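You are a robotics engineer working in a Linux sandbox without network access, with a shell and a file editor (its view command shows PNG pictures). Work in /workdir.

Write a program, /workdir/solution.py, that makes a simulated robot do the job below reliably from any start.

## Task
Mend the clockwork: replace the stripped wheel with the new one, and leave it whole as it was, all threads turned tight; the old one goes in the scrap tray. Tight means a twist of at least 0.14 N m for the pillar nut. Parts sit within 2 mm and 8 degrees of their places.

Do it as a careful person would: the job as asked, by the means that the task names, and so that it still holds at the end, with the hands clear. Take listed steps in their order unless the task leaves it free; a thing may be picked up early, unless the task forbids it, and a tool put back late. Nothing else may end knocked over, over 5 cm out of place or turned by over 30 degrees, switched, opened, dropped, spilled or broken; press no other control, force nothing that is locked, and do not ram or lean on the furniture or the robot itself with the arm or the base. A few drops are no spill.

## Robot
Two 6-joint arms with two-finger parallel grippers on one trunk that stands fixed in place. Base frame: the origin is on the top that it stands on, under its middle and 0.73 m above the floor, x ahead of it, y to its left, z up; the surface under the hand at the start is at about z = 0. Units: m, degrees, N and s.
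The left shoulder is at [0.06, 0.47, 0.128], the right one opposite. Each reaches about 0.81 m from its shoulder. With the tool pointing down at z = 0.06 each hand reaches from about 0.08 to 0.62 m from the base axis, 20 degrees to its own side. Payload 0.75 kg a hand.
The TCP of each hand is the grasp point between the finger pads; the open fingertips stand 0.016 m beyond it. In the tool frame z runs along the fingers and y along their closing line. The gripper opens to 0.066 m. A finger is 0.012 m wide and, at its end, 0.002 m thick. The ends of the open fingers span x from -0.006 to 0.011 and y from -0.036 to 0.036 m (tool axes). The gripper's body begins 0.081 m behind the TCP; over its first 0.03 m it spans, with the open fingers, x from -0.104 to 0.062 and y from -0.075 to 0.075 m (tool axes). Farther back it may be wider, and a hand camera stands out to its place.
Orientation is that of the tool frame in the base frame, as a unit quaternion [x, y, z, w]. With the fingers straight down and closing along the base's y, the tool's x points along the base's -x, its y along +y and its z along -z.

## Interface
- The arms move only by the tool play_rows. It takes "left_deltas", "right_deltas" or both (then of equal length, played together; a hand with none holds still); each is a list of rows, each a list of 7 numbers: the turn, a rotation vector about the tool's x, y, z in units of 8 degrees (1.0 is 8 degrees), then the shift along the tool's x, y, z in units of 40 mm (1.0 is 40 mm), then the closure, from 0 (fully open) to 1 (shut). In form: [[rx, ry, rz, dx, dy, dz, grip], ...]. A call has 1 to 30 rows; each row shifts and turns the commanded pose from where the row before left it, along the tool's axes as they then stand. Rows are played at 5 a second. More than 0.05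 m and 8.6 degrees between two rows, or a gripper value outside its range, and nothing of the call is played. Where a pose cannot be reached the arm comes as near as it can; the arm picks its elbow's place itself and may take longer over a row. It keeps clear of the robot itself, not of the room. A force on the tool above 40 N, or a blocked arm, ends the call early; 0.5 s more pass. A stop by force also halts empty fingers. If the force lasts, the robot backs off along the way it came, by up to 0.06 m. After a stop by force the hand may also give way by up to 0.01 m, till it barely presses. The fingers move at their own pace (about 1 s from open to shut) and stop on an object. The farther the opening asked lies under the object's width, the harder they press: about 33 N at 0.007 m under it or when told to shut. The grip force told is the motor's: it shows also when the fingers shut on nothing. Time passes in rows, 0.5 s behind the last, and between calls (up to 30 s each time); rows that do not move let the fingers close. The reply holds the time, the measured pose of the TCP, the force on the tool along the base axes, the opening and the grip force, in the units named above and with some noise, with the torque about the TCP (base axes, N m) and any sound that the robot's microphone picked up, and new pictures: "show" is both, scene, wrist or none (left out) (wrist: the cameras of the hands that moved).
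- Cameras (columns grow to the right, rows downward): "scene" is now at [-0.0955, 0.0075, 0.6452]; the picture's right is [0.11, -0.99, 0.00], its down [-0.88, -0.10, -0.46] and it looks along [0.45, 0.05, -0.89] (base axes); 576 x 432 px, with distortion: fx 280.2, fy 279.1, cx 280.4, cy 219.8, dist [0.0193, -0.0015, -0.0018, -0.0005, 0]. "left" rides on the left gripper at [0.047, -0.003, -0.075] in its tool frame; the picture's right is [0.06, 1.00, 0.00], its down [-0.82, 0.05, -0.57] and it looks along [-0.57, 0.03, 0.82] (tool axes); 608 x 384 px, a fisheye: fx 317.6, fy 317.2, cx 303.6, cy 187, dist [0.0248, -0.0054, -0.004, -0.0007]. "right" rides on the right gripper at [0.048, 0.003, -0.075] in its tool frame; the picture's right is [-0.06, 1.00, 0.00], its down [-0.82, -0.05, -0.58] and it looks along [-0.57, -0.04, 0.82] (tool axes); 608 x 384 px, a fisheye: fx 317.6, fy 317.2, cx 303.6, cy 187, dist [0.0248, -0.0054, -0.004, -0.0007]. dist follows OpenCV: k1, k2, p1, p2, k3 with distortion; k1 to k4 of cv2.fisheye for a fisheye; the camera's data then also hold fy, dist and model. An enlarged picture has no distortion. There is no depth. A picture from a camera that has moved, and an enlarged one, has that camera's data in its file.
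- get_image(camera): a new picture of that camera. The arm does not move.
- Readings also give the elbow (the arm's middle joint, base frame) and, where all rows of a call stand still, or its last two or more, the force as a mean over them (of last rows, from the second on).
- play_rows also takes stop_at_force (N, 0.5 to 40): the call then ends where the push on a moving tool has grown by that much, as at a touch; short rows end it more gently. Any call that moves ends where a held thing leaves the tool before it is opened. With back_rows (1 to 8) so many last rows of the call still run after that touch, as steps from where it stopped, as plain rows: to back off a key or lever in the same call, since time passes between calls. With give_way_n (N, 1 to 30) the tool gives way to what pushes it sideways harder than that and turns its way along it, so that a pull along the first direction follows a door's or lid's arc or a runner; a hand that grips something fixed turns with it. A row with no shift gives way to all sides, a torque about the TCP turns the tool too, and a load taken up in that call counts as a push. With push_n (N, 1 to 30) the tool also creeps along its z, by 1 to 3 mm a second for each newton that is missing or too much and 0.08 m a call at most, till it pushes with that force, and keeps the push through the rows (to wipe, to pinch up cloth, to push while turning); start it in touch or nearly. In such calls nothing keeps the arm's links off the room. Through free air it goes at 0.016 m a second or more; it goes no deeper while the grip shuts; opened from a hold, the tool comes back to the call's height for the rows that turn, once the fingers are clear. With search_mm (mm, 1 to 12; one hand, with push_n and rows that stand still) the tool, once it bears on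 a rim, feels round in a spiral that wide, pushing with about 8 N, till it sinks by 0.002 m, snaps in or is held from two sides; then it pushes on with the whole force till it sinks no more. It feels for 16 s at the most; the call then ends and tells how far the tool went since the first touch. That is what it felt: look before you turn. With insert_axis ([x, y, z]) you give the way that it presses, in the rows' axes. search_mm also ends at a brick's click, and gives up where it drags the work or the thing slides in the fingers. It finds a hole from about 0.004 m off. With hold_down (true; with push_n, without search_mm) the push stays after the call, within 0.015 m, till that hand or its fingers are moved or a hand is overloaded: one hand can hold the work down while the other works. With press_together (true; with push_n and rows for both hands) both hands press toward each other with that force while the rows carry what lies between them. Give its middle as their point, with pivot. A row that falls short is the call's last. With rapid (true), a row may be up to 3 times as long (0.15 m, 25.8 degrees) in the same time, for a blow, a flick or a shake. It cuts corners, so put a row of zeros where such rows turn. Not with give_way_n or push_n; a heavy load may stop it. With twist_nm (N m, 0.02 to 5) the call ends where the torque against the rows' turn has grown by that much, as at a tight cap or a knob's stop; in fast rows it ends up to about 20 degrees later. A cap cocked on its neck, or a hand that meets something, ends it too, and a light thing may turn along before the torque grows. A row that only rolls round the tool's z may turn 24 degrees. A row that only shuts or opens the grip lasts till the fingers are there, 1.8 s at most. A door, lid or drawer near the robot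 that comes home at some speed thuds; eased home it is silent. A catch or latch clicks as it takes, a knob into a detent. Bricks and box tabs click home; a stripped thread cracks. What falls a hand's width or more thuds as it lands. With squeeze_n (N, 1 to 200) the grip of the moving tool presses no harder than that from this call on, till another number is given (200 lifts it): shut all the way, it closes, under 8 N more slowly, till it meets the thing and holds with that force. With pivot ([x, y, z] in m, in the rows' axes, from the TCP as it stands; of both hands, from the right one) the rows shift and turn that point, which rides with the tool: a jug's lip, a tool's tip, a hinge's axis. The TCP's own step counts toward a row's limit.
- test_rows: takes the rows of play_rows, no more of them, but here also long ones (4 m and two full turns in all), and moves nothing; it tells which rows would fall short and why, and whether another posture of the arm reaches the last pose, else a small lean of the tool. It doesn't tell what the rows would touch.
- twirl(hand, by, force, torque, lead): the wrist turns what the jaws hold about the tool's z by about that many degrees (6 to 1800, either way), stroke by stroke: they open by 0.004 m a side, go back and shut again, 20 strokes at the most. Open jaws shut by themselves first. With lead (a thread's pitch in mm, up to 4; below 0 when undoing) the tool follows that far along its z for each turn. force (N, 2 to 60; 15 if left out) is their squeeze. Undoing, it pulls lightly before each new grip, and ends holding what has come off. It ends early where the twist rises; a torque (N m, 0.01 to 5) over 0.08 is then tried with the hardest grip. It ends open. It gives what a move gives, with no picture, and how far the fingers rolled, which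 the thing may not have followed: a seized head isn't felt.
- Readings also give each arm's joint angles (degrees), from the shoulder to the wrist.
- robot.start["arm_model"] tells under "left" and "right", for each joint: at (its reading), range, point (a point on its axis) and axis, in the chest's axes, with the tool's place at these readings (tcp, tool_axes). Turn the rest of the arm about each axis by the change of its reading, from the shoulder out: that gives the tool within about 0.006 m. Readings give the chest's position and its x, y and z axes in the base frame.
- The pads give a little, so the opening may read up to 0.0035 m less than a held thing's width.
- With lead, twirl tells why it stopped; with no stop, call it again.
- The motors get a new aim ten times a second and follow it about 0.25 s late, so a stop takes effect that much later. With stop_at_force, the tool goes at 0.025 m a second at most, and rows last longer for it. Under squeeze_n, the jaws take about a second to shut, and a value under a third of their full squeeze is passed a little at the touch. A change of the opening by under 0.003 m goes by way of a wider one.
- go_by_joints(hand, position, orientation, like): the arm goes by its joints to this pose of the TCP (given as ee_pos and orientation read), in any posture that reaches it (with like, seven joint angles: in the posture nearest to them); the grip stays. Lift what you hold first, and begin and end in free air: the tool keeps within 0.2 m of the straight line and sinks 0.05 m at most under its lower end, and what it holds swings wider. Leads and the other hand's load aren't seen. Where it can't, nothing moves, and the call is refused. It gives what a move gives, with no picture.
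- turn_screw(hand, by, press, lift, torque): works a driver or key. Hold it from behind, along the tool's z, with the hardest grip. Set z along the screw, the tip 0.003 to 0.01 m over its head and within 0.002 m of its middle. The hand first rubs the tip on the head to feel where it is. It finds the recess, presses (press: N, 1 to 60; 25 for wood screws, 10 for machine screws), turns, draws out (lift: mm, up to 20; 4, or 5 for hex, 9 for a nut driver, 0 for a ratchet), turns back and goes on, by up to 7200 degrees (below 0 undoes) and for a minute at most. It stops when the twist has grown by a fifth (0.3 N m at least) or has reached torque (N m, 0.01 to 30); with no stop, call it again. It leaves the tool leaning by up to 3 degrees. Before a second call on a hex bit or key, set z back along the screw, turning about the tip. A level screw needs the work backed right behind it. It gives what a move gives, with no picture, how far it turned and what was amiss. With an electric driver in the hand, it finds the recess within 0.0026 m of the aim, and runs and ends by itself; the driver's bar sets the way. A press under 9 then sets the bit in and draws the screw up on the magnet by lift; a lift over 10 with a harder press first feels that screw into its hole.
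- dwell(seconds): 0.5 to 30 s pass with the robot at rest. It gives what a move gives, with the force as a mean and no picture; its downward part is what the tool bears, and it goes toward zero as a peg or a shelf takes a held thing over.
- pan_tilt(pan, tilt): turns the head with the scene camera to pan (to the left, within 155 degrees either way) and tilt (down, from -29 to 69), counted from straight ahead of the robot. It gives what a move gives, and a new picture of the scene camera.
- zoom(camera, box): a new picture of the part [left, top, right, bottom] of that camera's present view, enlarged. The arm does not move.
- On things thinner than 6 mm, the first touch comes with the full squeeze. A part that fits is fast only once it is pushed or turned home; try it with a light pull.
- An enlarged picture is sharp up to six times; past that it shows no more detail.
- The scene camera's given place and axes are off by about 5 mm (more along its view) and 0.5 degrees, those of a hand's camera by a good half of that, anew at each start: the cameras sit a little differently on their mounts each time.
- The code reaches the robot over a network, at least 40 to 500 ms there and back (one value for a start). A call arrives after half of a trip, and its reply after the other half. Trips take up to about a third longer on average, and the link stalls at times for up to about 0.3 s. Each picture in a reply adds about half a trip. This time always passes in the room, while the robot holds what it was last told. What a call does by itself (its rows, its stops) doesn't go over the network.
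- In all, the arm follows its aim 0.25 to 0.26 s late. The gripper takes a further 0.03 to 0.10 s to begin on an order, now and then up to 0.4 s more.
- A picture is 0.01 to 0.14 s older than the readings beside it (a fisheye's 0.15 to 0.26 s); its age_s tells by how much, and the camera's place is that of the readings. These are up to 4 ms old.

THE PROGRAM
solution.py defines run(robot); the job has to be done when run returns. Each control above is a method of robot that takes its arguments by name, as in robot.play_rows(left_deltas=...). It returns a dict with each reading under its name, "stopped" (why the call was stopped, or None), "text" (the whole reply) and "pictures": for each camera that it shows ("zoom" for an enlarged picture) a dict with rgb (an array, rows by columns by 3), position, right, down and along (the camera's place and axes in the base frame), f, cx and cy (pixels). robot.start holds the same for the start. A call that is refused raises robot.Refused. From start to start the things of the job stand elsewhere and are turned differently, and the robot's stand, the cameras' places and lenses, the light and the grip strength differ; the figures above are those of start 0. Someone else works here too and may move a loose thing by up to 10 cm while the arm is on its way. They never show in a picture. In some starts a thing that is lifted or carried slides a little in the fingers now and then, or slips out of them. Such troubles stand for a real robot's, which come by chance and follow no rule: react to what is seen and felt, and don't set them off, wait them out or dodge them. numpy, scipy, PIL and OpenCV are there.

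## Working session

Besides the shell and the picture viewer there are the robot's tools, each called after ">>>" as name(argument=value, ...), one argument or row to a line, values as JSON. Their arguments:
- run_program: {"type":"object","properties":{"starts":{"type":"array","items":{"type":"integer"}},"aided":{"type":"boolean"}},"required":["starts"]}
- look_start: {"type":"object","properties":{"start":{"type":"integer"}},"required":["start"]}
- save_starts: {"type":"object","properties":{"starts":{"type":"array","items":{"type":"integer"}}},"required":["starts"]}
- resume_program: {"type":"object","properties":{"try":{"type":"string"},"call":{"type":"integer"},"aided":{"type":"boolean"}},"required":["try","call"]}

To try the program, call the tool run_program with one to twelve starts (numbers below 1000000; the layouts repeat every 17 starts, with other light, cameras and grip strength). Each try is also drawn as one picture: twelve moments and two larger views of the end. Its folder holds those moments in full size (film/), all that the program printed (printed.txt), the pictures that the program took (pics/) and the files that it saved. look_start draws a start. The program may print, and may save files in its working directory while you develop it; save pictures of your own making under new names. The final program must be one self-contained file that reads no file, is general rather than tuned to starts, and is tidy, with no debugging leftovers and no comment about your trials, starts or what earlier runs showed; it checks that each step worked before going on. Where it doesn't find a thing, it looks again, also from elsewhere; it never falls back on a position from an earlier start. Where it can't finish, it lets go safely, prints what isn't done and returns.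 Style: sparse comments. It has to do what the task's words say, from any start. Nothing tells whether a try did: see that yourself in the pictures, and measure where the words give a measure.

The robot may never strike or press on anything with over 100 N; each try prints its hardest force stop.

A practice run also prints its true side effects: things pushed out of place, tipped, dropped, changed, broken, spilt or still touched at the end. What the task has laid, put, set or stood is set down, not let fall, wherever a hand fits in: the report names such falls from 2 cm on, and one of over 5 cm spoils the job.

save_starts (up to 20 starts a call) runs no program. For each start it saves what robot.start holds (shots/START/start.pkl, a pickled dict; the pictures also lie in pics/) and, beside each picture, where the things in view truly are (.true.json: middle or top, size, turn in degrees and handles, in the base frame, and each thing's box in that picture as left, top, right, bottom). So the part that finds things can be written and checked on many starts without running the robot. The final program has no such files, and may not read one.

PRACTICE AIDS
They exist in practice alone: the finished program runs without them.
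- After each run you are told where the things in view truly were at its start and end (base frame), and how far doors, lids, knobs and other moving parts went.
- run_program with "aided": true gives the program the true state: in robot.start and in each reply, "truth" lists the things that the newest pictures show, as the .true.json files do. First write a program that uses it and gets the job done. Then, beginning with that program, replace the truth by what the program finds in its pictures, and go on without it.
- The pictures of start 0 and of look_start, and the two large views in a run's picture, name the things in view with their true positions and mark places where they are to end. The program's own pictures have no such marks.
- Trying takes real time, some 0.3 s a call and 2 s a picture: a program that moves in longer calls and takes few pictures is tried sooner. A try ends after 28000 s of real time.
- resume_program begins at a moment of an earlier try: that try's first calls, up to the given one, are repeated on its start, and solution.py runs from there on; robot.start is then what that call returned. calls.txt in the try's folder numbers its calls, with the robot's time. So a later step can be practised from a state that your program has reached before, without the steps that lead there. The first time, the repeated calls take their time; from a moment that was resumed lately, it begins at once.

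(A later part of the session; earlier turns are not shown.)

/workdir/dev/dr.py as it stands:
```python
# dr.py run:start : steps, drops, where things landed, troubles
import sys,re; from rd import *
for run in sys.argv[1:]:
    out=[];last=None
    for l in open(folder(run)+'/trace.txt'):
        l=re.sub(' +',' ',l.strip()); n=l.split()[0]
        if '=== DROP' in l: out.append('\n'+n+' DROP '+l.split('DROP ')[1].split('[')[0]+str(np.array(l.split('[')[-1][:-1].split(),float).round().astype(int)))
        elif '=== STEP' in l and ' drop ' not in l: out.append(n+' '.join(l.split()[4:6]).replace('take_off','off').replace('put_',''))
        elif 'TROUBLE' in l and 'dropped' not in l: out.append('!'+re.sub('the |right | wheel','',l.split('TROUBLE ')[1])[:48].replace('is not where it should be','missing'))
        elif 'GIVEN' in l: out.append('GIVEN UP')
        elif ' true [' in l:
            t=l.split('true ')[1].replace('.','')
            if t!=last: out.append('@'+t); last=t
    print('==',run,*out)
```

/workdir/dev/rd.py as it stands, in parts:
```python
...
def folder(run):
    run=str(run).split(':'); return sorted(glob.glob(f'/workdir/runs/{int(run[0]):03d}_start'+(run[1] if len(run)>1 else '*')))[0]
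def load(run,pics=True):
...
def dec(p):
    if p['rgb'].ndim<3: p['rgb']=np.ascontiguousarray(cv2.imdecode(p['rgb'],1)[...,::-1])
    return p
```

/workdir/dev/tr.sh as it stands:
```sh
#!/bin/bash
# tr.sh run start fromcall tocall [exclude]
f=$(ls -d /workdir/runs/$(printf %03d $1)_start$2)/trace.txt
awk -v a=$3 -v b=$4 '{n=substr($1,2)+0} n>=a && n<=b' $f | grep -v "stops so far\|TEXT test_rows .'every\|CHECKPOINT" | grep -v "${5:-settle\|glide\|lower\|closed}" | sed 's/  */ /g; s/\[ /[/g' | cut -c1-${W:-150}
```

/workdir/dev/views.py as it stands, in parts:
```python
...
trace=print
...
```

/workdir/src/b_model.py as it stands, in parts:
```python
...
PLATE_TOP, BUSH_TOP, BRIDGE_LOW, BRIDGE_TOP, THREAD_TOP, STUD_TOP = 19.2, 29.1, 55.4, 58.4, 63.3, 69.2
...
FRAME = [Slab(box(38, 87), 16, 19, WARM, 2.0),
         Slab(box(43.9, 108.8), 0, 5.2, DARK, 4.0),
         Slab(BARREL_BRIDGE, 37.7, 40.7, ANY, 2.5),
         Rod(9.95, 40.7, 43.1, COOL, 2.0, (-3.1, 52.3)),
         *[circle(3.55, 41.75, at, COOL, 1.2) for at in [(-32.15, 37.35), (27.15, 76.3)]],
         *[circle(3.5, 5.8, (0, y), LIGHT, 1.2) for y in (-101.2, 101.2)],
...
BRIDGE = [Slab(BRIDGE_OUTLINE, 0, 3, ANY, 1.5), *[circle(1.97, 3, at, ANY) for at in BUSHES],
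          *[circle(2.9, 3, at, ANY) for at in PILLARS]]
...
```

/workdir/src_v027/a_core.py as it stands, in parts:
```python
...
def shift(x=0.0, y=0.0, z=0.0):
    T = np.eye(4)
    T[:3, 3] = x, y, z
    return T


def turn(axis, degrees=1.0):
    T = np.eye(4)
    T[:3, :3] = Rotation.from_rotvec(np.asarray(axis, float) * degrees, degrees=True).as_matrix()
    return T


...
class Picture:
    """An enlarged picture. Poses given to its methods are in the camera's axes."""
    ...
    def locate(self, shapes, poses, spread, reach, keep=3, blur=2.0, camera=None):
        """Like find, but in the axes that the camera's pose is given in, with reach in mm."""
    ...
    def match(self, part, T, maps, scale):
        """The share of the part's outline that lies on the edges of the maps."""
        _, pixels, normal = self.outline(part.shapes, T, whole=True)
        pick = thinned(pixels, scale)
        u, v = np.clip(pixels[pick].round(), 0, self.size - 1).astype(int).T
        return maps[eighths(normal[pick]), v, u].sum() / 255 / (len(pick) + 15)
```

```bash
cd /workdir; sed -n 400,760p src/f_job.py; cat src/z_run.py; cat dev/e22.py; cat dev/mk.sh
```

```text
        except NoWay:
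            arm = other
            self.reach_for(arm, part)
        self.lift_out(arm, part)
        arm.rise(14)
        arm.rise(18)
        self.look(arm)

    def insert(self, arm, thing, seat):
        """Lower the held part into its seat on a thing, and let go of it."""
        part = arm.part

        def goal(above=0.0, beside=0.0):
            return shift(z=above) @ thing.pose @ seat @ inv(part.local) @ shift(beside)

        for beside in (0, 0, 0.8, -0.8, 0, 1.6, -1.6):
            self.travel(arm, goal(max(35, TRAVEL_HEIGHT - 8 - seat[2, 3]) if thing is self.frame else 55))
            self.sight(arm, thing, first=True)
            arm.settle(goal(part.entry + 9), carry(part.local, part.guides), side=1.5, height=1.5)
            self.sight(arm, thing)
            guides = carry(part.local, part.guides)
            arm.settle(goal(part.entry + 3, beside), guides, side=0.6, height=0.6)
            left_over = arm.lower(goal(0, beside), guides.mean(0))
            trace("inserted", part.name, left_over); tr(part.name.split()[-1])
            if -2.5 < left_over < 1.8:
                return self.release(arm, thing, thing.pose @ seat)
            arm.rise(max(0, part.entry + 4 - left_over))
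            if isinstance(part, Nut) and left_over < 0:
                part.local = part.local @ Nut.OVER
                raise Trouble(f"the {part.name} slides over the thread, so it is upside down")
        raise NoWay(f"the {part.name} does not go into its place")

    def set_down(self, arm, pose, on):
        part = arm.part
        goal = pose @ inv(part.local)
        arm.settle(shift(z=7) @ goal, side=3, height=1.5)
        if arm.lower(goal, beyond=1 if 15 < tilt_of(pose) < 165 else 8) > 9:
            raise Trouble(f"the {part.name} does not get down to the table")
        trace("set down", part.name, part.pose[:3, 3])
        self.release(arm, on, part.pose)
        arm.rise(25)

    def lay_aside(self, arm):
        """Lay the held part on a bare spot of the table, as upright as the hand can turn it."""
        part = arm.part
        radius = 62 if part is self.bridge else 42
        taken = [(p.at, p.radius + 6) for p in self.parts if p.on is self.bench and not p.lost]
        spots = self.bench.free_spots(radius, taken)
        spots = spots[np.abs(np.linalg.norm(spots - arm.shoulder[:2], axis=1) - 370) < 150]
        best = carry(self.frame.pose, (40, 130 if part is self.old else -130, 0))[:2]
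        spots = spots[np.argsort(np.linalg.norm(spots - best, axis=1))]
        lean = np.clip(part.lean, -32, 42) if abs(part.lean) < 160 else wrap(part.lean, 180)
        level = hand_down(0, 0, 0, arm.usual_yaw, lean) @ part.local
        if part.period == 360 and tilt_of(level) < 15:
            level = turn(Z, -heading(level[:3, 0])) @ level
        ways = [part.grounded(turn(Z, a) @ level) for a in (0, -60, 60, -110, 110, 180)]
        poses = [shift(*at - carry(T, part.middle)[:2]) @ T for at in spots[:400:3] for T in ways]
        costs = 0.0
        if tilt_of(level) > 15:  # it will tip over, and the next grip has to come from that side
            costs = cramp([self.bench.clearance(pinch_at(T[:3, 3], heading(T[:3, 2]), 40)) for T in poses])
        pose = poses[self.easiest(arm, [pose @ inv(part.local) for pose in poses], costs)]
        self.travel(arm, pose @ inv(part.local) @ shift(z=-50))
        if not self.bench.is_bare(self.look(arm, WIDE_VIEW), carry(pose, part.middle)[:2], radius - 14):
            raise Trouble("something lies on the spot")
        may_tip = abs(part.lean) > 12 or isinstance(part, Arbor)
        self.set_down(arm, pose, self.bench)
        if may_tip:
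            part.lost = part.astray = True
            self.survey([part])
        else:
            self.sight(arm, part, first=True)

    def stand_in_block(self, arm):
        part = arm.part
        if self.block.lost:
            raise Missing(self.block)
        used = [p.local[:2, 3] for p in self.parts if p.on is self.block]
        holes = [carry(self.block.pose, (*at, BLOCK_TOP - HOLE_DEPTH)) for at in BLOCK_HOLES
                 if all(norm(at - other) > 10 for other in used)]
        holes.sort(key=lambda at: -at[1] + 200 * (norm((at - self.new.pose[:3, 3])[:2]) < 70))
        poses = [shift(*at) @ turn(Z, a) for a in (0, -25, 25, -50, 60, -100, 120, 180) for at in holes]
        seat = inv(self.block.pose) @ poses[self.easiest(arm, [pose @ inv(part.local) for pose in poses])]
        self.insert(arm, self.block, upright(seat, seat[2, 3]))
        arm.rise(25)
        self.see_standing(part, self.sight(arm, self.block))

    def scrap(self, arm):
        part = arm.part
        if self.tray.lost:
            raise Missing(self.tray)
        ways = [part.grounded(hand_down(0, 0, 0, yaw, lean) @ part.local)
                for lean in (0, -12, 12) for yaw in (-90, -60, -30, 0, -130)]
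        poses = [shift(*self.tray.pose[:2, 3] - carry(T, part.middle)[:2], TRAY_FLOOR) @ T for T in ways]
        place = inv(self.tray.pose) @ poses[self.easiest(arm, [pose @ inv(part.local) for pose in poses])]
        self.travel(arm, shift(z=70) @ self.tray.pose @ place @ inv(part.local))
        self.sight(arm, self.tray, first=True)
        self.set_down(arm, self.tray.pose @ place, self.tray)
        pose = part.pose
        self.survey([self.tray])
        if not (self.tray.is_under(carry(pose, part.middle)) and self.bench.is_filled(self.tray.pose)):
            part.put(self.bench, pose)
            part.lost = True
            raise Missing(part)

    # Nuts

    def on_nut(self, nut, yaw, up=0.0):
        return pinch_at(carry(nut.pose, nut.hold) + up * Z, yaw)

    def stroke_ends(self, arm, nut):
        """How far the hand can turn either way over a nut."""
        ends = []
        for step in (-4, 4):
            yaw = 90
            while (abs(yaw + step - arm.bearing(nut.pose)) < 165
                   and self.bench.clearance(self.on_nut(nut, yaw + step)) > 10):
                yaw += step
            while abs(yaw - 90) > 20 and not arm.can_reach(self.on_nut(nut, yaw)):
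                yaw -= 4 * step
            ends.append(yaw)
        trace("stroke ends", ends)
        return ends

    def swing_back(self, arm, nut, yaw):
        """Turn the open fingers about a nut, above the pivots that stand out of the bridge."""
        arm.open_to(44)
        if carry(arm.pose, PINCH)[2] < THREAD_TOP + 1:
            arm.rise(5)
        back = arm.yaw_of(arm.pose) - yaw
        arm.play([arm.aim @ turn(Z, back * k / 3) for k in (1, 2, 3)], rapid=True)
        arm.settle(self.on_nut(nut, yaw), side=1.3)

    def regrip(self, arm, nut, yaw, squeeze=200):
        self.swing_back(arm, nut, yaw)
        self.close_on(arm, nut, squeeze)

    def roll(self, arm, nut, start, end):
        """Turn the hand about a nut. Tells the clockwise torque that the wrist is left with."""
        yaws = np.linspace(start, end, int(np.ceil(abs(end - start) / 23)) + 1)[1:]
        arm.play([arm.aim_for(self.on_nut(nut, yaw, 0.5 if end > start else -1)) for yaw in yaws], rapid=True)
        return arm.twist

    def wind(self, arm, nut, start, end):
        twist = self.roll(arm, nut, start, end)
        height = np.clip(nut.local[2, 3] + (end - start) / 360 * PITCH, BRIDGE_TOP, THREAD_TOP)
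        nut.local = shift(*nut.home[:2, 3], height)
        trace("wound", end - start, arm.gap, twist, arm.push, carry(arm.pose, PINCH)[2], [(t["yaw"], t["foot_top_z"][0]) for t in _REC[0].truth or [] if "nut" in t["name"]])
        return twist

    def unscrew(self, nut):
        """Each new grip settles on the knurl, so the strokes are whole eighths of a turn."""
        arm = self.right
        self.reach_for(arm, nut)
        low, high = self.stroke_ends(arm, nut)
        nut.seated = False
        to_go, full = max(12, round(8 * (THREAD_TOP - nut.local[2, 3]) / PITCH) + 4), max(1, (high - low) // 45)
        while to_go:
            stroke = to_go % full or full
            self.regrip(arm, nut, low)
            height = arm.read[2, 3]
            self.wind(arm, nut, low, low + 45 * stroke)
            to_go, risen = to_go - stroke, arm.read[2, 3] - height
            if to_go < 10 and risen > 2.5:
                nut.local = shift(z=risen) @ nut.local
                break
        self.lift_out(arm, nut)
        arm.rise(12)

    def tighten(self, arm, nut):
        """Turn the nut on in small steps with the hardest grip. Tells whether it took the twist."""
        self.swing_back(arm, nut, 132)
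        friction = np.mean([self.roll(arm, nut, yaw + 1.5, yaw) for yaw in np.arange(129, 119, -1.5)])
        self.close_on(arm, nut)
        yaw, twists, held = 120, [0.0] * 5, 0.0
        while yaw > 55 and held < TIGHT:
            step = 0.8 if twists[-1] > 0.08 else 1.6
            twists.append(self.roll(arm, nut, yaw, yaw - step) - friction)
            yaw, held = yaw - step, max(held, np.mean(twists[-5:]))
        trace("tightened", friction, np.array(twists[-12:]), len(twists) - 4, held); tr("nut")
        arm.open_to(nut.opening)
        return held > TIGHT_ENOUGH

    def screw_on(self, nut):
        """Run a nut down with a light grip till the fingers slip on it, then tighten it."""
        arm = self.right
        low, high = self.stroke_ends(arm, nut)
        yaw, twists = low, []
        slack = 360 * (nut.local[2, 3] - BRIDGE_TOP) / PITCH - 110
        while slack > -1200:
            if yaw < low + 18:
                yaw = high
                self.regrip(arm, nut, yaw, squeeze=20)
            step, gap = min(max(slack, 18), yaw - low), arm.gap
            twists.append(self.wind(arm, nut, yaw, yaw - step))
            yaw, slack = yaw - step, slack - step
            risen = -arm.miss(self.on_nut(nut, yaw))[2]
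            if risen > 3.2 and nut.local[2, 3] + risen > THREAD_TOP + 2:
                nut.local = shift(z=risen) @ nut.local
                self.grasp(arm, nut)
                raise Trouble(f"the {nut.name} has not taken the thread")
            if arm.gap > gap + 0.3 or twists[-1] > np.median(twists) + SNUG:
                if self.tighten(arm, nut):
                    return True
                yaw, slack = low, slack - 65
        return False

    # The steps

    def take_off(self, part):
        if isinstance(part, Nut):
            self.unscrew(part)
        else:
            self.take(part)

    def put_away(self, part):
        arm = part.on
        try:
            if part is self.old:
                return self.scrap(arm)
            if isinstance(part, Arbor) and -51 < part.lean < 58:
                return self.stand_in_block(arm)
        except NoWay:
            pass
        self.lay_aside(arm)

    def put_back(self, part):
        arm, is_nut = self.right, isinstance(part, Nut)
        if is_nut and part.on is self.frame:
            self.reach_for(arm, part)
        else:
            self.take(part)
            if part.on is not arm or not part.is_held_square:
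                return  # it has to be put down and taken anew
            seat = shift(z=(THREAD_TOP - BRIDGE_TOP) * is_nut) @ part.home
            if part.period < 360:
                seat = seat @ turn(Z, 180 - heading(inv(part.local)[:3, 1]))
            self.easiest(arm, [self.frame.pose @ seat @ inv(part.local)])
            self.bridge_tried |= part is self.bridge
            self.insert(arm, self.frame, seat)
        tight = not is_nut or self.screw_on(part)
        arm.rise(28 if isinstance(part, Arbor) else 22)
        part.seated = tight and self.sits_home(arm, part)
        if not part.seated:
            if is_nut:
                part.local = part.home
                self.unscrew(part)
            raise Trouble(f"the {part.name} does not sit in its place")

    def sits_home(self, arm, part):
        arm.open_to(44)
        picture = self.fix(arm)
        if part is self.bridge:
            self.see_bridge(picture)
            trace("heights", carry(part.local, lifted(BUSHES + PILLARS, 0))[:, 2] - BRIDGE_LOW)
            return carry(part.local, lifted(BUSHES + PILLARS, 0))[:, 2].max() < BRIDGE_LOW + 1.6
        if isinstance(part, Nut):
            poses = [self.frame.pose @ shift(z=z) @ part.home for z in (0, 2, 4)]
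            self.see(part, picture, poses, (0.2, 0.2, 2, 0.5, 0.5, 1), 1)
        else:
            self.see_standing(part, picture)
        off = inv(part.home) @ part.local
        trace("off", off[:3, 3], tilt_of(off), heading(off[:3, 0]))
        return norm(off[:3, 3]) < 2.6 and tilt_of(off) < 2.2 and (part.period < 360 or abs(heading(off[:3, 0])) < 4.5)

    def check_train(self, bridge):
        """The bridge would not go on: see whether the arbors under it still stand upright."""
        self.bridge_tried = False
        for part in reversed(self.stack[:self.stack.index(bridge)]):
            self.travel(self.right, self.frame.pose @ part.home @ pinch_at(part.hold + 34 * Z))
            part.seated = False
            part.seated = self.sits_home(self.right, part)

    def check_anchor(self, anchor):
        """The anchor may rock while the bridge goes on, so look at it from the side."""
        arm, home = self.right, self.frame.pose @ anchor.home
        self.travel(arm, home @ pinch_at((-22, 6, 52), 0, 20))
        arm.open_to(40)
        picture = self.fix(arm)
        picture.cover_shapes(BRIDGE, inv(picture.camera) @ self.bridge.pose)
        self.see(anchor, picture, spun(home, range(-15, 16, 3)), (0.2, 0.2, 0.2, 0.4, 0.4, 6), 0.5); tr("anchor")
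        self.anchor_checked = anchor.seated = abs(heading(anchor.local[:3, 0])) < 6
        if not anchor.seated:
            raise Trouble("the anchor stands askew")

    def next_step(self):
        """What is to be done next, as things now stand."""
        for arm in self.arms:
            if arm.part:
                return self.put_away, arm.part
        top = next((part for part in reversed(self.parts) if part.on is self.frame), None)
        for part in reversed(self.parts):
            if part.lost:
                return (self.take_off, top) if top in (self.bridge, *self.nuts) else (self.take, part)
            if part.astray:
                buried = top and len(part.failed_grips) > 1 and self.frame.is_under(part.at)
                return (self.take_off, top) if buried else (self.take, part)
        to_fit = [part for part in self.stack if not part.seated]
        if not to_fit:
            return None if self.anchor_checked else (self.check_anchor, self.anchor)
        for part in reversed(self.stack[self.stack.index(to_fit[0]) + 1:]):
            if part.on is self.frame:
                return self.take_off, part
        if to_fit[0] is self.bridge and self.bridge_tried:
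            return self.take_off if self.bridge.on is self.frame else self.check_train, self.bridge
        return (self.put_back, to_fit[0]) if self.old.on is self.tray else (self.take_off, self.old)

    def recover(self, trouble):
        """Get the hands clear and look for whatever has gone astray."""
        for arm in self.arms:
            if not self.is_parked(arm):
                arm.relax()
            if arm.part and arm.is_empty:
                arm.part.put(self.bench, arm.part.pose)
                arm.part.lost, arm.part.astray, arm.part = True, True, None
            if not arm.part and arm.grip == 1 and arm.gap > 1:
                arm.open_to(arm.gap + 14)
        missed = trouble.thing if isinstance(trouble, Missing) and not trouble.thing.seated else None
        self.survey(self.fixtures + [part for part in self.parts if part.lost or part.astray or part is missed])

    def work(self):
        trouble, patience = Missing(self.frame), 16
        for _ in range(90):
            try:
                if trouble:
                    self.recover(trouble)
                if self.frame.lost or self.new.lost and self.bridge.seated:
                    raise Missing(self.frame if self.frame.lost else self.new)
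                trouble, step = None, self.next_step()
                if step is None:
                    return
                action, part = step
                trace_step(self, action, part)
                action(part)
            except Trouble as new_trouble:
                trouble, patience = new_trouble, patience - 1
                trace("TROUBLE", trouble); tr("wheel", "anchor", "train", "nut", "block", "tray")
                if not patience or sum(len(arm.bumps) for arm in self.arms) > 3:
                    raise

    def finish(self):
        """Let go safely, get the hands clear and tell what is left undone."""
        for arm in self.arms:
            for action in (lambda: arm.part and self.lay_aside(arm), lambda: self.park(arm)):
                try:
                    action()
                except (Trouble, self.robot.Refused) as trouble:
                    print(f"While clearing away: {trouble}")
        undone = [f"the {part.name} is not fitted" for part in self.stack if not part.seated]
        if self.old.on is not self.tray:
            undone.append("the stripped wheel is not in the scrap tray")
        if not undone and not self.anchor_checked:
            undone.append("the anchor may stand askew")
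        print("Not done: " + "; ".join(undone) if undone else "The clockwork is mended.")


def run(robot):
    job = Job(robot)
    try:
        job.unfold()
        job.work()
    except (Trouble, robot.Refused) as trouble:
        print(f"Giving up: {trouble}")
    job.finish()
_run=run
_D=dict(plan={},count={},t0=None,now=0.0,z0=None,due=None,rng=None,job=None)
_note=Arm.note
def _n(s,reply):
    _D['now']=reply['time']; return _note(s,reply)
Arm.note=_n
_grasp=Job.grasp
def _g(s,arm,part):
    _grasp(s,arm,part); k=_D['count'][part.name]=_D['count'].get(part.name,0)+1
    phase='back' if s.old.on is s.tray else 'away'
    _D.update(job=s,z0=arm.read[2,3],t0=None,due=_D['plan'].pop((part.name,phase),None))
Job.grasp=_g
_play=Arm.play
def _p(s,aims,**o):
    if s.part and _D['due'] is not None:
        if _D['t0'] is None and s.read[2,3]>_D['z0']+12: _D['t0']=0
        if _D['t0'] is not None:
            _D['t0']+=1
            if len(aims)>12 and o.get('rapid') or _D['t0']>_D['due']:
                if len(aims)>12 and o.get('rapid'): _play(s,aims[:max(1,int(len(aims)*_D['rng'].uniform(.15,.9)))],**o)
                _D['due']=None; part=s.part
                trace('=== DROP',part.name,part.at,carry(inv(_D['job'].frame.pose),part.at))
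                s.open_to(s.gap+9); s.open_to(0)
                raise Trouble('dropped')
    return _play(s,aims,**o)
Arm.play=_p
_pick=Job.pick
def _pk2(s,part,picture,near,reach,known):
    key={'near nut':'pillar nut','far nut':'pillar nut','bridge':'train bridge','anchor':'blue anchor'}.get(part.name,part.name)
    ts=[t for t in _REC[0].truth or [] if t['name']==key and 'centre' in t]
    if 'nut' in key:
        other=[n for n in s.nuts if n is not part][0]
        ts=[t for t in sorted(ts,key=lambda t:-norm(np.array(t['centre'])*1e3-other.at)) if norm(np.array(t['centre'])*1e3-other.at)>10]
    t=ts[0] if ts else None
    keep('hunt',part=part.name,near=np.array(near),reach=reach,camera=picture.camera,covered=np.packbits(picture.covered>0),known=[(x.name,x.pose) for x in s.others(part)],true=t,believed=None if part.local is None else part.pose)
    if t: trace('   true',np.array(t['centre'])*1e3,t['tilt'])
    return _pick(s,part,picture,near,reach,known)
Job.pick=_pk2
CARRIES=[('anchor','away'),('anchor','back'),('escape wheel','away'),('escape wheel','back'),('fourth wheel','away'),('fourth wheel','back'),('stripped wheel','away'),('new wheel','back'),('bridge','away'),('bridge','back'),('near nut','back'),('far nut','back')]
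def run(robot):
    rng=_D['rng']=np.random.default_rng(int(abs(robot.start['left_ee_pos'][0])*1e5))
    _D['plan']={CARRIES[k]:rng.choice([0,1,9,9]) for k in rng.choice(len(CARRIES),3,replace=False)}
    rec=Rec(robot); trace('PLAN',_D['plan'])
    _run(rec)
_ns=Job.next_step
Job.next_step=lambda s:None if _REC[0].n>1600 else _ns(s)
#!/bin/bash
cd /workdir; cat src/[a-z]_*.py dev/harness.py dev/$1.py > solution.py; python3 -c "import ast;ast.parse(open('solution.py').read())"; date
```

```bash
cd /workdir/dev; python3 dr.py 27:63 | head -60; W=200 ./tr.sh 27 63 225 300 | head -70
```

```text
== 27:63 @[ 84 -22 21] 0 [14]off far [98]away far [114]off near [196]away near [212]off bridge 
[231] DROP bridge [ -8 -40  77] @[163 26 57] 1 [258]take bridge !left hand cannot get there [286]take bridge !left hand cannot get there [311]take bridge !left hand cannot get there [345]take bridge !left hand cannot get there [366]take bridge !left hand cannot get there [388]take bridge !left hand cannot get there [409]take bridge !left hand cannot get there [430]take bridge !left hand cannot get there [454]take bridge !left hand cannot get there [475]take bridge !left hand cannot get there [499]take bridge !left hand cannot get there [528]take bridge !left hand cannot get there [552]take bridge !left hand cannot get there [587]take bridge !left hand cannot get there [622]off anchor !frame missing
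[225] fix 0.66 [-0.1 -0.1 -0.22 -0.01 0.01 -0.05]
[229] held bridge 0.57 [0.16 -0.23 0.41 -0.07 0.3 -0.03] 0.57 [0.15 -0.24 0.44 -0.13 0.31 -0.01] 24.20
[229] fix 0.65 [0.03 0.1 -0.21 0.03 0.05 0.14]
[229] free by 5.78
[231] === DROP bridge [153.7 24.42 76.7 ] [-8.04 -39.79 76.7 ]
[233] TROUBLE dropped
[233] TRUE new wheel [84. -22. 21.] [0. 41.] -6.00 0
[233] TRUE fourth wheel [181. 44. 40.] [19. 61.] -89.00 0
[233] TRUE escape wheel [172. 26. 40.] [19. 61.] -89.00 1
[233] TRUE blue anchor [173. 11. 40.] [19. 61.] -90.00 1
[233] TRUE train bridge [163. 26. 57.] [55. 59.] -90.00 1
[233] TRUE pillar nut [258. -61. 5.] [0. 9.] -67.00 0
[233] TRUE pillar nut [208. -90. 5.] [0. 9.] -23.00 0
[233] TRUE stripped wheel [171. 65. 40.] [19. 61.] -90.00 1
[233] TRUE scrap tray [62. 270. 11.] [0. 22.] -63.00 0
[233] TRUE arbor block [82. -205. 9.] [0. 18.] -61.00 0
[238] oblong frame 0.46 [161.77 64. 0.13] 0.05 0.05
[239] oblong frame 0.46 [161.78 64.06 0.06] 0.05 0.07
[240] oblong block 0.92 [71.89 -205.26 1.38] 28.72 0.08
[241] oblong scrap tray 0.66 [55.29 273.87 -8.19] 26.75 1.23
[242] true [163. 26. 57.] 1
[242] hunt bridge [170.78 28.98 40. ] 0.34 [167.73 73.29 45.68] 97.15 -90.32
[243] true [163. 26. 57.] 1
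[243] hunt bridge [243.08 -60.66 12. ] 0.06 [219.82 -47.18 36.59] 119.84 -145.64
[244] true [163. 26. 57.] 1
[244] hunt bridge [193.89 -88.97 12. ] 0.04 [192.84 -100.24 49.98] 76.34 58.76
[247] true [163. 26. 57.] 1
[247] hunt bridge [165.77 51.18 40. ] 0.48 [158.09 148.96 43.75] 106.59 -89.75
[248] true [163. 26. 57.] 1
[248] hunt bridge [126.14 101.98 40. ] 0.15 [125.35 110.66 48.23] 101.75 148.34
[249] true [163. 26. 57.] 1
[249] hunt bridge [242.61 -58.31 12. ] 0.07 [239.45 -62.65 50.97] 99.00 73.69
[250] true [163. 26. 57.] 1
[250] hunt bridge [194.34 -83.33 12. ] 0.11 [169.2 -77.06 51.04] 96.97 95.91
[251] true [163. 26. 57.] 1
[251] hunt bridge [74.62 -21.87 12. ] 0.13 [79.92 -11.27 49.42] 93.04 85.15
[252] true [163. 26. 57.] 1
[252] hunt bridge [26.87 45.15 12. ] 0.20 [15.21 42.77 49.07] 77.07 54.90
[253] true [163. 26. 57.] 1
[253] hunt bridge [246.4 193.71 12. ] 0.30 [232.86 183.15 44.64] 107.96 -86.67
[254] true [163. 26. 57.] 1
[254] hunt bridge [-0.93 53.98 12. ] 0.23 [-20.87 48.12 50.59] 85.19 93.61
[255] true [163. 26. 57.] 1
[255] hunt bridge [163.96 219.23 12. ] 0.36 [135.22 209.29 41.76] 113.44 -95.49
[256] true [163. 26. 57.] 1
[256] hunt bridge [-13.68 -59.5 12. ] 0.04 [-21.55 -49.09 51.52] 90.20 80.72
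[257] true [163. 26. 57.] 1
[257] hunt bridge [288.07 231.28 12. ] 0.36 [269.05 213.25 39.76] 99.39 -69.86
[258] true [163. 26. 57.] 1
[258] hunt bridge [35. -144.03 12. ] 0.78 [27.66 -126.71 68.66] 75.19 -61.41
[258] === STEP 5 take bridge
[259] easiest 1 [29.27 -129.07 108. ] 160.00 0.00 57.82
[262] true [163. 26. 57.] 1
[262] hunt bridge [32.65 -130.3 46.55] 0.53 [42.05 -145.14 36.72] 97.90 -61.29
[265] fix 0.44 [-12.21 2.69 -0.24 -1.06 2.92 3.05]
[266] TEXT test_rows ['left hand would fall short: row 6, 7, 8 (row 6: the arm is stretched; short by 0.016 m and 1.0 degrees; no clear posture reaches the last pose from here; it does with the tool t
[267] TEXT test_rows ['left hand would fall short: row 6, 7, 8 (row 6: the arm is stretched; short by 0.012 m and 3.0 degrees; no clear posture reaches the last pose from here; it does with the tool t
[268] TEXT test_rows ['left hand would fall short: row 6, 7, 8 (row 6: the arm is stretched; short by 0.014 m and 4.0 degrees; no clear posture reaches the last pose from here; it does with the tool t
[269] TEXT test_rows ['left hand would fall short: row 6, 7, 8 (row 6: the arm is stretched; short by 0.01 m and 4.0 degrees; no clear posture reaches the last pose from here; it does with the tool tu
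[270] TEXT test_rows ['left hand would fall short: row 8, 9, 10 (row 8: the arm is stretched; short by 0.01 m and 5.0 degrees; no clear posture reaches the last pose from here)'] None
[270] TROUBLE the left hand cannot get there
[270] TRUE new wheel [84. -22. 21.] [0. 41.] -6.00 0
[270] TRUE fourth wheel [181. 44. 40.] [19. 61.] -89.00 0
[270] TRUE escape wheel [172. 26. 40.] [19. 61.] -89.00 1
[270] TRUE blue anchor [173. 11. 40.] [19. 61.] -90.00 1
[270] TRUE train bridge [163. 26. 57.] [55. 59.] -90.00 1
[270] TRUE pillar nut [258. -61. 5.] [0. 9.] -67.00 0
[270] TRUE pillar nut [208. -90. 5.] [0. 9.] -23.00 0
[270] TRUE stripped wheel [171. 65. 40.] [19. 61.] -90.00 1
[270] TRUE scrap tray [62. 270. 11.] [0. 22.] -63.00 0
```

```bash
cd /workdir/dev; cat mv.py; cat mkset.py; cat evs.py; cat harness.py; cat replay.py; python3 mv.py 27:63:242 27:63:247 27:63:258 27:63:238
```

```text
# mv.py run:start:call ... : hand pictures side by side, with the held part as believed
from views import *
from vis import draw
import sys
SH={'anchor':ANCHOR,'bridge':BRIDGE,'escape wheel':ESCAPE_WHEEL,'fourth wheel':FOURTH_WHEEL,'new wheel':THIRD_WHEEL,'stripped wheel':THIRD_WHEEL,'near nut':NUT,'far nut':NUT}
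ims=[];C={}
for a in sys.argv[1:]:
    run,n=a.rsplit(':',1); L=C.get(run) or C.setdefault(run,load(run,False))
    e=[e for e in L if e['name']=='zoom' and e['n']>=int(n)][0]
    p=Picture(dec(e['reply']['pictures']['zoom'])); it=[]
    if isinstance(e['note'],tuple):
        p=getpic(e)
        if e['note'][4]: it=[(SH[e['note'][4]],inv(p.mount)@e['note'][5])]
    im=cv2.resize(draw(p,it),(400,400*p.size[1]//p.size[0]),interpolation=cv2.INTER_AREA); im=cv2.copyMakeBorder(im,0,400-len(im),0,0,0)
    cv2.putText(im,'%s:%d'%(run,e['n']),(3,14),0,.5,(255,255,0),1); ims.append(im)
while len(ims)%4 and len(ims)>4: ims.append(0*ims[0])
cv2.imwrite('../pics/a.png',np.vstack([np.hstack(ims[k:k+4]) for k in range(0,len(ims),4)])[...,::-1])
# collects the hunts of assisted runs into /tmp/hunts.pkl
from views import *
import sys
S=[]
for run in sys.argv[1:]:
    L={e['n']:e for e in load(run,False)}; f=open(folder(run)+'/keep.pkl','rb'); seen=set()
    while True:
        try: k=pickle.load(f)
        except EOFError: break
        e=L[k['n']]; t=k['true']
        if t is None or not e['reply'].get('truth') or (isinstance(e['note'],tuple) and e['note'][4]): continue
        key=(k['part'],tuple(np.round(np.array(t['centre'])*300)),tuple(np.round(k['near']/15)),e['args']['camera'],round(heading(k['camera'][:3,0])/30))
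        if key in seen: continue
        seen.add(key); S.append({**k,'run':run,'shot':e['reply']['pictures']['zoom'],'head':e['args']['camera']=='scene'})
pickle.dump(S,open('/tmp/hunts.pkl','wb')); print(len(S))
from views import *
from vis import draw
import sys,multiprocessing as mp
cv2.setNumThreads(1)
class RB: start=load('22:38',False)[0]['reply']
J=Job(RB); TH={t.name:t for t in J.fixtures+J.parts}
S=pickle.load(open('/tmp/hunts.pkl','rb'))
def prep(k):
    p=Picture(dec(dict(k['shot']))); p.camera=k['camera']; p.covered[:]=np.unpackbits(k['covered'])[:p.covered.size].reshape(p.covered.shape)
    return p,TH[k['part']],[s for n,T in k['known'] for s in placed(TH[n].shapes,T)]
def judge(k,p,part,f):
    c=np.array(k['true']['centre'])*1e3; eye=p.camera[:3,3]; m=carry(f.pose,part.middle)
    fold=lambda a:min(a,180-a) if 'nut' in part.name else a
    return norm(np.cross(unit(m-eye),c-eye)),fold(tilt_of(f.pose))-fold(k['true']['tilt']),m[2]-c[2]
def one(i):
    k=S[i]; p,part,known=prep(k); fs=p.hunt(part,k["near"],k["reach"],known)
    there=p.shows(carry(inv(p.camera),[np.array(k['true']['centre'])*1e3]))[0]
    return there,[(f.score,*judge(k,p,part,f),f.pose) for f in fs]
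def report(R,bonus,full=True):
    R=[(t,sorted([(r[0]*(bonus if k%2 else 1),*r[1:]) for k,r in enumerate(fs)],key=lambda r:-r[0])) for t,fs in R]
    for head in (True,False):
        bad=0
        for kind in ('nut','bridge','anchor','wheel'):
            I=[i for i,k in enumerate(S) if k['head']==head and kind in k['part']]
            lim=22 if head else 16
            out=[]
            for i in I:
                if R[i][0]:
                    b=R[i][1][0]; good=[r for r in R[i][1] if r[1]<lim and abs(r[2])<9]
                    out.append('%.2f'%b[0] if good and good[0] is b else '#%d:%.2f(%s|%s)'%(i,b[0],'t%+d'%b[2] if b[1]<lim else 'far','%.2f'%good[0][0] if good else '-')); bad+=out[-1][0]=='#'
            if full: print(' ',kind,'false',sorted([round(R[i][1][0][0],2) for i in I if not R[i][0]])[-4:],'true',*out)
        print('HEAD' if head else 'HAND',bonus,'bad',bad)
if __name__=='__main__':
    if len(sys.argv)<2: pickle.dump(mp.Pool(2).map(one,range(len(S))),open('/tmp/res.pkl','wb'))
    R=pickle.load(open('/tmp/res.pkl','rb'))
    report(R,1,len(sys.argv)>1); print("dz hand",np.sort([round(max(fs,key=lambda r:r[0])[3]) for k,(t,fs) in zip(S,R) if t and not k["head"]]))


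import pickle as _pk, time as _tm, glob as _gl, os as _os
np.set_printoptions(precision=2, suppress=True, linewidth=200)
_REC=[None]
def trace(*a):
    with open('trace.txt','a') as f: print('[%d]'%(_REC[0].n if _REC[0] else 0),*[('%.2f'%x if isinstance(x,float) else x) for x in a],file=f)
class Rec:
    def __init__(s,robot,n=0):
        s._r=robot; s.start=robot.start; s.Refused=robot.Refused; s.n=n; s.f=open('log.pkl','wb'); s.note=None; s._put('start',{},robot.start); _REC[0]=s; s.truth=robot.start.get('truth')
    def _put(s,name,k,r):
        r=dict(r); r['pictures']={c:{**p,'rgb':cv2.imencode('.jpg',p['rgb'][...,::-1],[cv2.IMWRITE_JPEG_QUALITY,98,cv2.IMWRITE_JPEG_SAMPLING_FACTOR,cv2.IMWRITE_JPEG_SAMPLING_FACTOR_444])[1]} for c,p in (r.get('pictures') or {}).items()}
        _pk.dump(dict(n=s.n,name=name,args=k,reply=r,note=s.note,wall=_tm.time()),s.f); s.f.flush(); s.note=None
    def __reduce__(s): return (int,())
    def __getattr__(s,name):
        fn=getattr(s._r,name)
        def call(**k):
            s.n+=1
            try: r=fn(**k)
            except s.Refused as e:
                trace('REFUSED',name,e); raise
            s._put(name,k,r)
            if r.get('truth'): s.truth=r['truth']
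            odd=[l for l in r['text'].split('\n') if not l.startswith(('time','left_','right_','chest','head pan','right joints allow','left joints allow','stops so far')) and 'f, cx and cy' not in l]
            if odd or r['stopped']: trace('  TEXT',name,odd,r['stopped'])
            return r
        return call
def keep(tag,**k):
    with open('keep.pkl','ab') as f: _pk.dump(dict(n=_REC[0].n,tag=tag,**k),f)
def _enc(o,memo):
    if isinstance(o,Rec): return ('@rec',)
    if isinstance(o,np.ndarray) and o.size>1e5 and o.dtype!=bool: return ('@h',str(o.dtype),np.clip(o,-6e4,6e4).astype('float16'))
    for k,v in globals().items():
        if k.isupper() and v is o and isinstance(o,list): return ('@g',k)
    if isinstance(o,(list,tuple)): return ('@s',type(o).__name__,[_enc(x,memo) for x in o])
    if isinstance(o,dict): return ('@d',[(k,_enc(v,memo)) for k,v in o.items()])
    if type(o).__name__ in globals() and hasattr(o,'__dict__') and not isinstance(o,Rotation):
        if id(o) in memo: return ('@r',memo[id(o)])
        memo[id(o)]=len(memo); return ('@o',type(o).__name__,memo[id(o)],_enc(o.__dict__,memo))
    return ('@v',o)
def _dec(e,memo):
    t=e[0]
    if t=='@rec': return _REC[0]
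    if t=='@h': return e[2].astype(e[1])
    if t=='@g': return globals()[e[1]]
    if t=='@s': return (list if e[1]=='list' else tuple)(_dec(x,memo) for x in e[2])
    if t=='@d': return {k:_dec(v,memo) for k,v in e[1]}
    if t=='@r': return memo[e[1]]
    if t=='@o':
        o=object.__new__(globals()[e[1]]); memo[e[2]]=o; o.__dict__.update(_dec(e[3],memo)); return o
    return e[1]
def checkpoint(tag,state):
    _pk.dump(_enc(state,{}),open('cp_%d.pkl'%_REC[0].n,'wb')); trace('CHECKPOINT',tag)
def restore(robot,run,n):
    rec=Rec(robot,n)
    return rec,_dec(_pk.load(open(_gl.glob('/workdir/runs/%s/cp_%d.pkl'%(run if isinstance(run,str) else '%03d_*'%run,n))[0],'rb')),{})
def true_pose(name,k=0):
    t=[t for t in _REC[0].truth if t['name']==name and 'centre' in t][k]
    return shift(*np.array(t['centre'][:2])*1000)@turn(Z,t['yaw']+90)
def tr(*names):
    for t in _REC[0].truth or []:
        if any(n in t['name'] for n in names) and 'centre' in t: trace('   TRUE',t['name'],np.array(t['centre'])*1e3,np.array(t['foot_top_z'])*1e3,t['yaw'],t['tilt'])
def trace_note(a):
    _REC[0].note=('look',a.pose,a.mount,a.gap,a.part.name if a.part else None,a.part.local if a.part else None)
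_K=[0]
def trace_step(j,action,part):
    checkpoint('',j); trace('=== STEP',_K[0],action.__name__,part.name); _K[0]+=1
def revive(robot,run,n,first):
    """An old-style checkpoint, as a Job of today."""
    rec,o=restore(robot,run,n)
    rec.start=_pk.load(open('/workdir/runs/%s/log.pkl'%first,'rb'))['reply']
    j=Job(rec); j.bench.__dict__.update(o.bench.__dict__)
    m={id(o.bench):j.bench,id(o.right):j.right,id(o.left):j.left}
    new={t.name:t for t in [j.frame,j.block,j.tray,*j.parts]}; old=[o.frame,o.block,o.tray,*o.parts]
    for t in old: m[id(t)]=new[t.name]
    for t in old:
        q=new[t.name]; q.on,q.local,q.lost=m[id(t.on)],t.local,False; q.seated=t.on is o.frame
    for a in (o.right,o.left): m[id(a)].__dict__.update({**a.__dict__,'part':a.part and m[id(a.part)]})
    return rec,j
# replay.py run:start : feed logged replies to the program till the calls differ in kind (catches slips of the pen early)
import sys,os; from rd import *
L=load(sys.argv[1],False); os.makedirs('/tmp/rp',exist_ok=True); os.chdir('/tmp/rp'); os.system('rm -f /tmp/rp/*')
import glob; PNG=sorted(glob.glob(folder(sys.argv[1])+'/pics/*.png'),key=lambda f:int(os.path.basename(f).split('_')[0]))[3:]
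class Done(Exception): pass
class R:
    class Refused(Exception): pass
    start=L[0]['reply']; k=0
    def __getattr__(s,name):
        def call(**a):
            R.k+=1
            while L[R.k]['name']!=name:
                if name=='test_rows': R.k-=1; return dict(text='every row is in reach',stopped=None)
                if name=='play_rows' and L[R.k]['name']=='zoom' and L[R.k]['args']['camera']!='scene':
                    R.k-=1; return [e for e in L[:R.k+1] if e['name']=='play_rows'][-1]['reply']
                R.k+=1
            if R.k>int(sys.argv[2]): raise Done()
            r=L[R.k]['reply']
            for p in r['pictures'].values():
                dec(p); i=sum(bool(e['reply']['pictures']) for e in L[1:R.k])
                if i<len(PNG):
                    im=cv2.imread(PNG[i])[...,::-1]
                    if im.shape==p['rgb'].shape and np.abs(im.astype(int)-p['rgb']).mean()<3: p['rgb']=im
            return r
        return call
for p in R.start['pictures'].values(): dec(p)
g={}; exec(open('/workdir/solution.py').read(),g)
try: g['run'](R())
except Done: pass
```

View /workdir/pics/a.png

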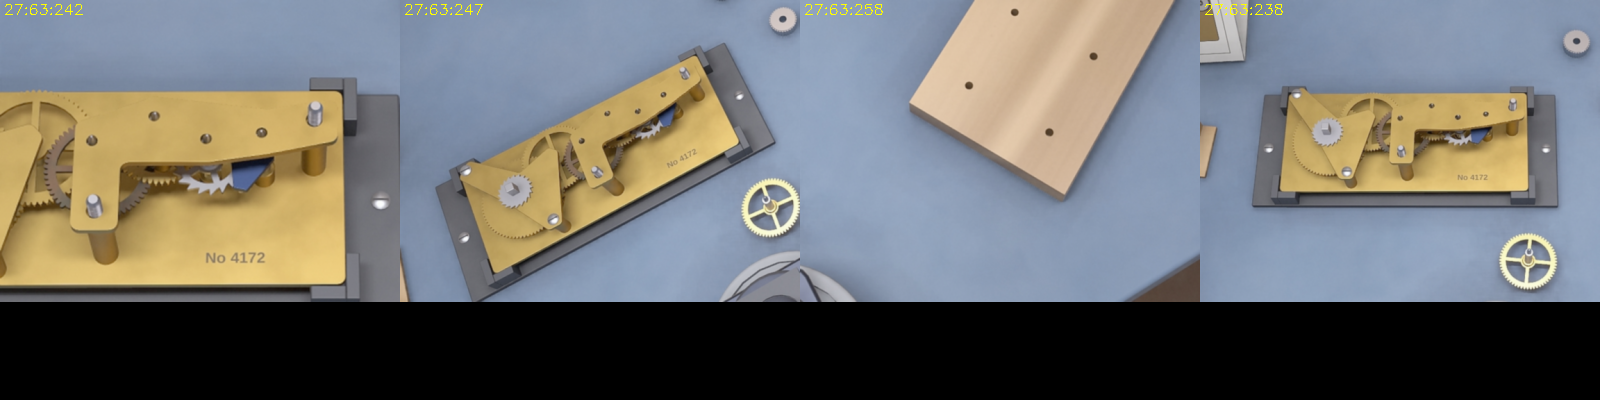

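```bash
cd /workdir/dev; cat views.py rd.py | head -60; ls ../runs | tail -30; cat > hb.py <<'E'
from views import *
import sys,re,multiprocessing as mp
cv2.setNumThreads(1)
def one(run):
    L={e['n']:e for e in load(run,False)}; out=[]
    for line in open(folder(run)+'/trace.txt'):
        m=re.match(r'\[(\d+)\] oblong frame (\S+) \[(.*)\] (\S+)',line)
        if not m or float(m[2])<0.4: continue
        e=L[int(m[1])]; p=Picture(dec(e['reply']['pictures']['zoom'])); tr=e['reply'].get('truth') or []
        F=shift(*map(float,m[3].split()))@turn(Z,float(m[4]))
        F=p.locate(FRAME,[F],(8,8,8,.5,.5,3),24,5).pose
        b=[t for t in tr if t['name']=='train bridge' and 'centre' in t]
        on=bool(b) and b[0]['centre'][2]>0.05
        f=p.locate(BRIDGE,[F@shift(z=BRIDGE_LOW+z) for z in (0,3,6)],(0.4,0.4,2,2,2,0.6),1,3)
        out.append((on,round(f.score,2)))
    return run,sorted(o[1] for o in out if o[0])[:6],sorted(o[1] for o in out if not o[0])[-4:]
for r in mp.Pool(2).map(one,sys.argv[1:]): print(*r)
E
python3 hb.py 27:58 27:59 27:60 27:61 27:63 27:65 27:66 27:67
```

```text
from ba import *
for _f in sorted(glob.glob('/workdir/src/[b-y]_*.py')): exec(open(_f).read())
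trace=print
def getpic(e):
    tag,pose,mount,gap=e['note'][:4]
    pic=Picture(dec(e['reply']['pictures']['zoom']))
    finger = np.array([(9, 0, 16), (-1.3, 0, 16), (9, 1.5, 16), (-12.5, 0, -50), (19, 13, -25),(0, 40, -50), (19, 35, -40)]) + Y * gap / 2
    for side in (1, -1): pic.cover(carry(inv(mount), finger * (1, side, 1)))
    pic.camera=pose@mount; pic.mount=mount; pic.n=e['n']; pic.gap=gap; pic.truth=e['reply'].get('truth')
    return pic
def pics(run,*want):
    return [getpic(e) for e in load(run,False) if isinstance(e['note'],tuple) and (e['note'][0] in want or e['n'] in want)]
import pickle,cv2,glob,numpy as np
np.set_printoptions(precision=3,suppress=True,linewidth=200)
def folder(run):
    run=str(run).split(':'); return sorted(glob.glob(f'/workdir/runs/{int(run[0]):03d}_start'+(run[1] if len(run)>1 else '*')))[0]
def load(run,pics=True):
    out=[]
    with open(folder(run)+'/log.pkl','rb') as f:
        while True:
            try: e=pickle.load(f)
            except Exception: break
            if pics:
                for p in e['reply']['pictures'].values(): dec(p)
            out.append(e)
    return out
def dec(p):
    if p['rgb'].ndim<3: p['rgb']=np.ascontiguousarray(cv2.imdecode(p['rgb'],1)[...,::-1])
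    return p
022_start39
022_start45
023_start40
023_start41
023_start42
023_start43
024_start44
024_start46
024_start47
024_start48
024_start49
024_start50
024_start54
024_start62
025_start47
025_start51
025_start52
025_start53
026_start55
026_start56
026_start57
026_start64
027_start58
027_start59
027_start60
027_start61
027_start63
027_start65
027_start66
027_start67
27:58 [0.5] [0.26, 0.29, 0.29, 0.29]
27:59 [0.47] [0.31, 0.31, 0.31, 0.32]
27:60 [0.47] [0.29, 0.29, 0.29, 0.29]
27:61 [0.5, 0.55] [0.23, 0.26, 0.33, 0.35]
27:63 [0.49, 0.58, 0.58, 0.59, 0.59, 0.59] []
27:65 [0.49] [0.32, 0.32, 0.32, 0.33]
27:66 [0.5] [0.17, 0.17, 0.2, 0.26]
27:67 [0.49, 0.55, 0.63] [0.22, 0.25]
```

```bash
cd /workdir/dev; python3 dr.py 27:60 27:65 | cut -c1-1800
```

```text
== 27:60 @[ 9 -192 21] 0 [17]off far [98]away far [113]off near [202]away near [219]off bridge [238]away bridge [254]off anchor 
[272] DROP anchor [  1 -56  58] @[ 101 -116 8] 90 [286]take anchor [312]away anchor @[ 190 -261 8] 90 [330]take anchor [353]away anchor @[ 323 -424 8] 81 [371]take anchor [393]away anchor @[ 186 -246 8] 90 [415]take anchor !anchor missing [440]take anchor [465]away anchor @[ 354 -422 8] 80 [484]take anchor [511]away anchor @[ 182 -253 8] 80 [531]take anchor [556]away anchor @[ 341 -412 8] 80 [576]take anchor !anchor missing @[ 339 -412 8] 80 [609]take anchor [633]away anchor @[ 179 -246 8] 90 [658]take anchor [684]away anchor @[ 359 -463 8] 83 [708]take anchor !something is in way of hand @[ 360 -463 8] 83 [737]take anchor !anchor missing @[ 358 -465 8] 83 [773]take anchor !anchor missing @[ 362 -472 8] 80 [810]take anchor [836]away anchor @[ 180 -250 8] 90 [858]take anchor [881]away anchor @[ 348 -424 8] 90 [903]take anchor !anchor missing [927]take anchor !anchor missing [962]take anchor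 !anchor missing @[ 346 -423 8] 90 [997]take anchor !anchor missing @[ 344 -423 8] 90 [1030]take anchor [1056]away anchor @[ 179 -256 8] 80 [1078]take anchor [1100]away anchor !something is in way of hand [1120]away anchor @[ 180 -258 8] 90 [1142]take anchor [1166]away anchor @[ 352 -471 8] 80 [1188]take anchor !anchor missing @[ 344 -458 8] 81 [1224]take anchor !anchor missing @[ 343 -460 8] 81 [1259]take anchor [1293]away anchor @[ 176 -270 8] 81 [1316]take anchor [1341]away anchor !something is in way of hand [1361]away anchor @[ 182 -278 8] 80 [1384]take anchor [1414]away anchor !something is in way of hand [1434]away anchor @[ 76 -197 8] 81 [1455]take anchor [1480]away anchor @[ 174 -269 8] 81 [1502]take anchor [1523]away anchor @[ 338 -425 8] 81 [1539]take anchor [1561]away anchor @[ 184 -273 8] 80 [1580]take anchor @[ 279 -428 8] 83
== 27:65 @[ 38 -196 21] 0 [15]off far [88]away far [103]off near [177]away near [192]off bridge [210]away bridge 
[212] DROP bridge [ 113 -150   90] @[ 288 -233 8] 15 [222]off anchor [243]away anchor 
[245] DROP anchor [  0 -67 107] @[ 75 -162 8] 90 [256]take anchor [280]away anchor @[ 336 -334 8] 83 [297]take anchor [319]away anchor @[ 338 -321 8] 90 [337]take anchor [358]away anchor @[ 390 -370 8] 81 [376]take anchor !left hand cannot get there [388]take anchor !left hand cannot get there [396]take anchor !left hand cannot get there [404]take anchor !left hand cannot get there [440]off escape [461]away escape [483]off fourth [503]away fourth [525]off stripped [546]away stripped [567]take anchor !anchor missing [615]take anchor !anchor missing [645]take anchor !anchor missing [696]take anchor !anchor missing [731]take anchor !anchor missing [792]take anchor !anchor missing [823]take anchor !anchor missing [867]take anchor !anchor missing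 [888]take anchor !anchor missing [905]take anchor !anchor missing
```

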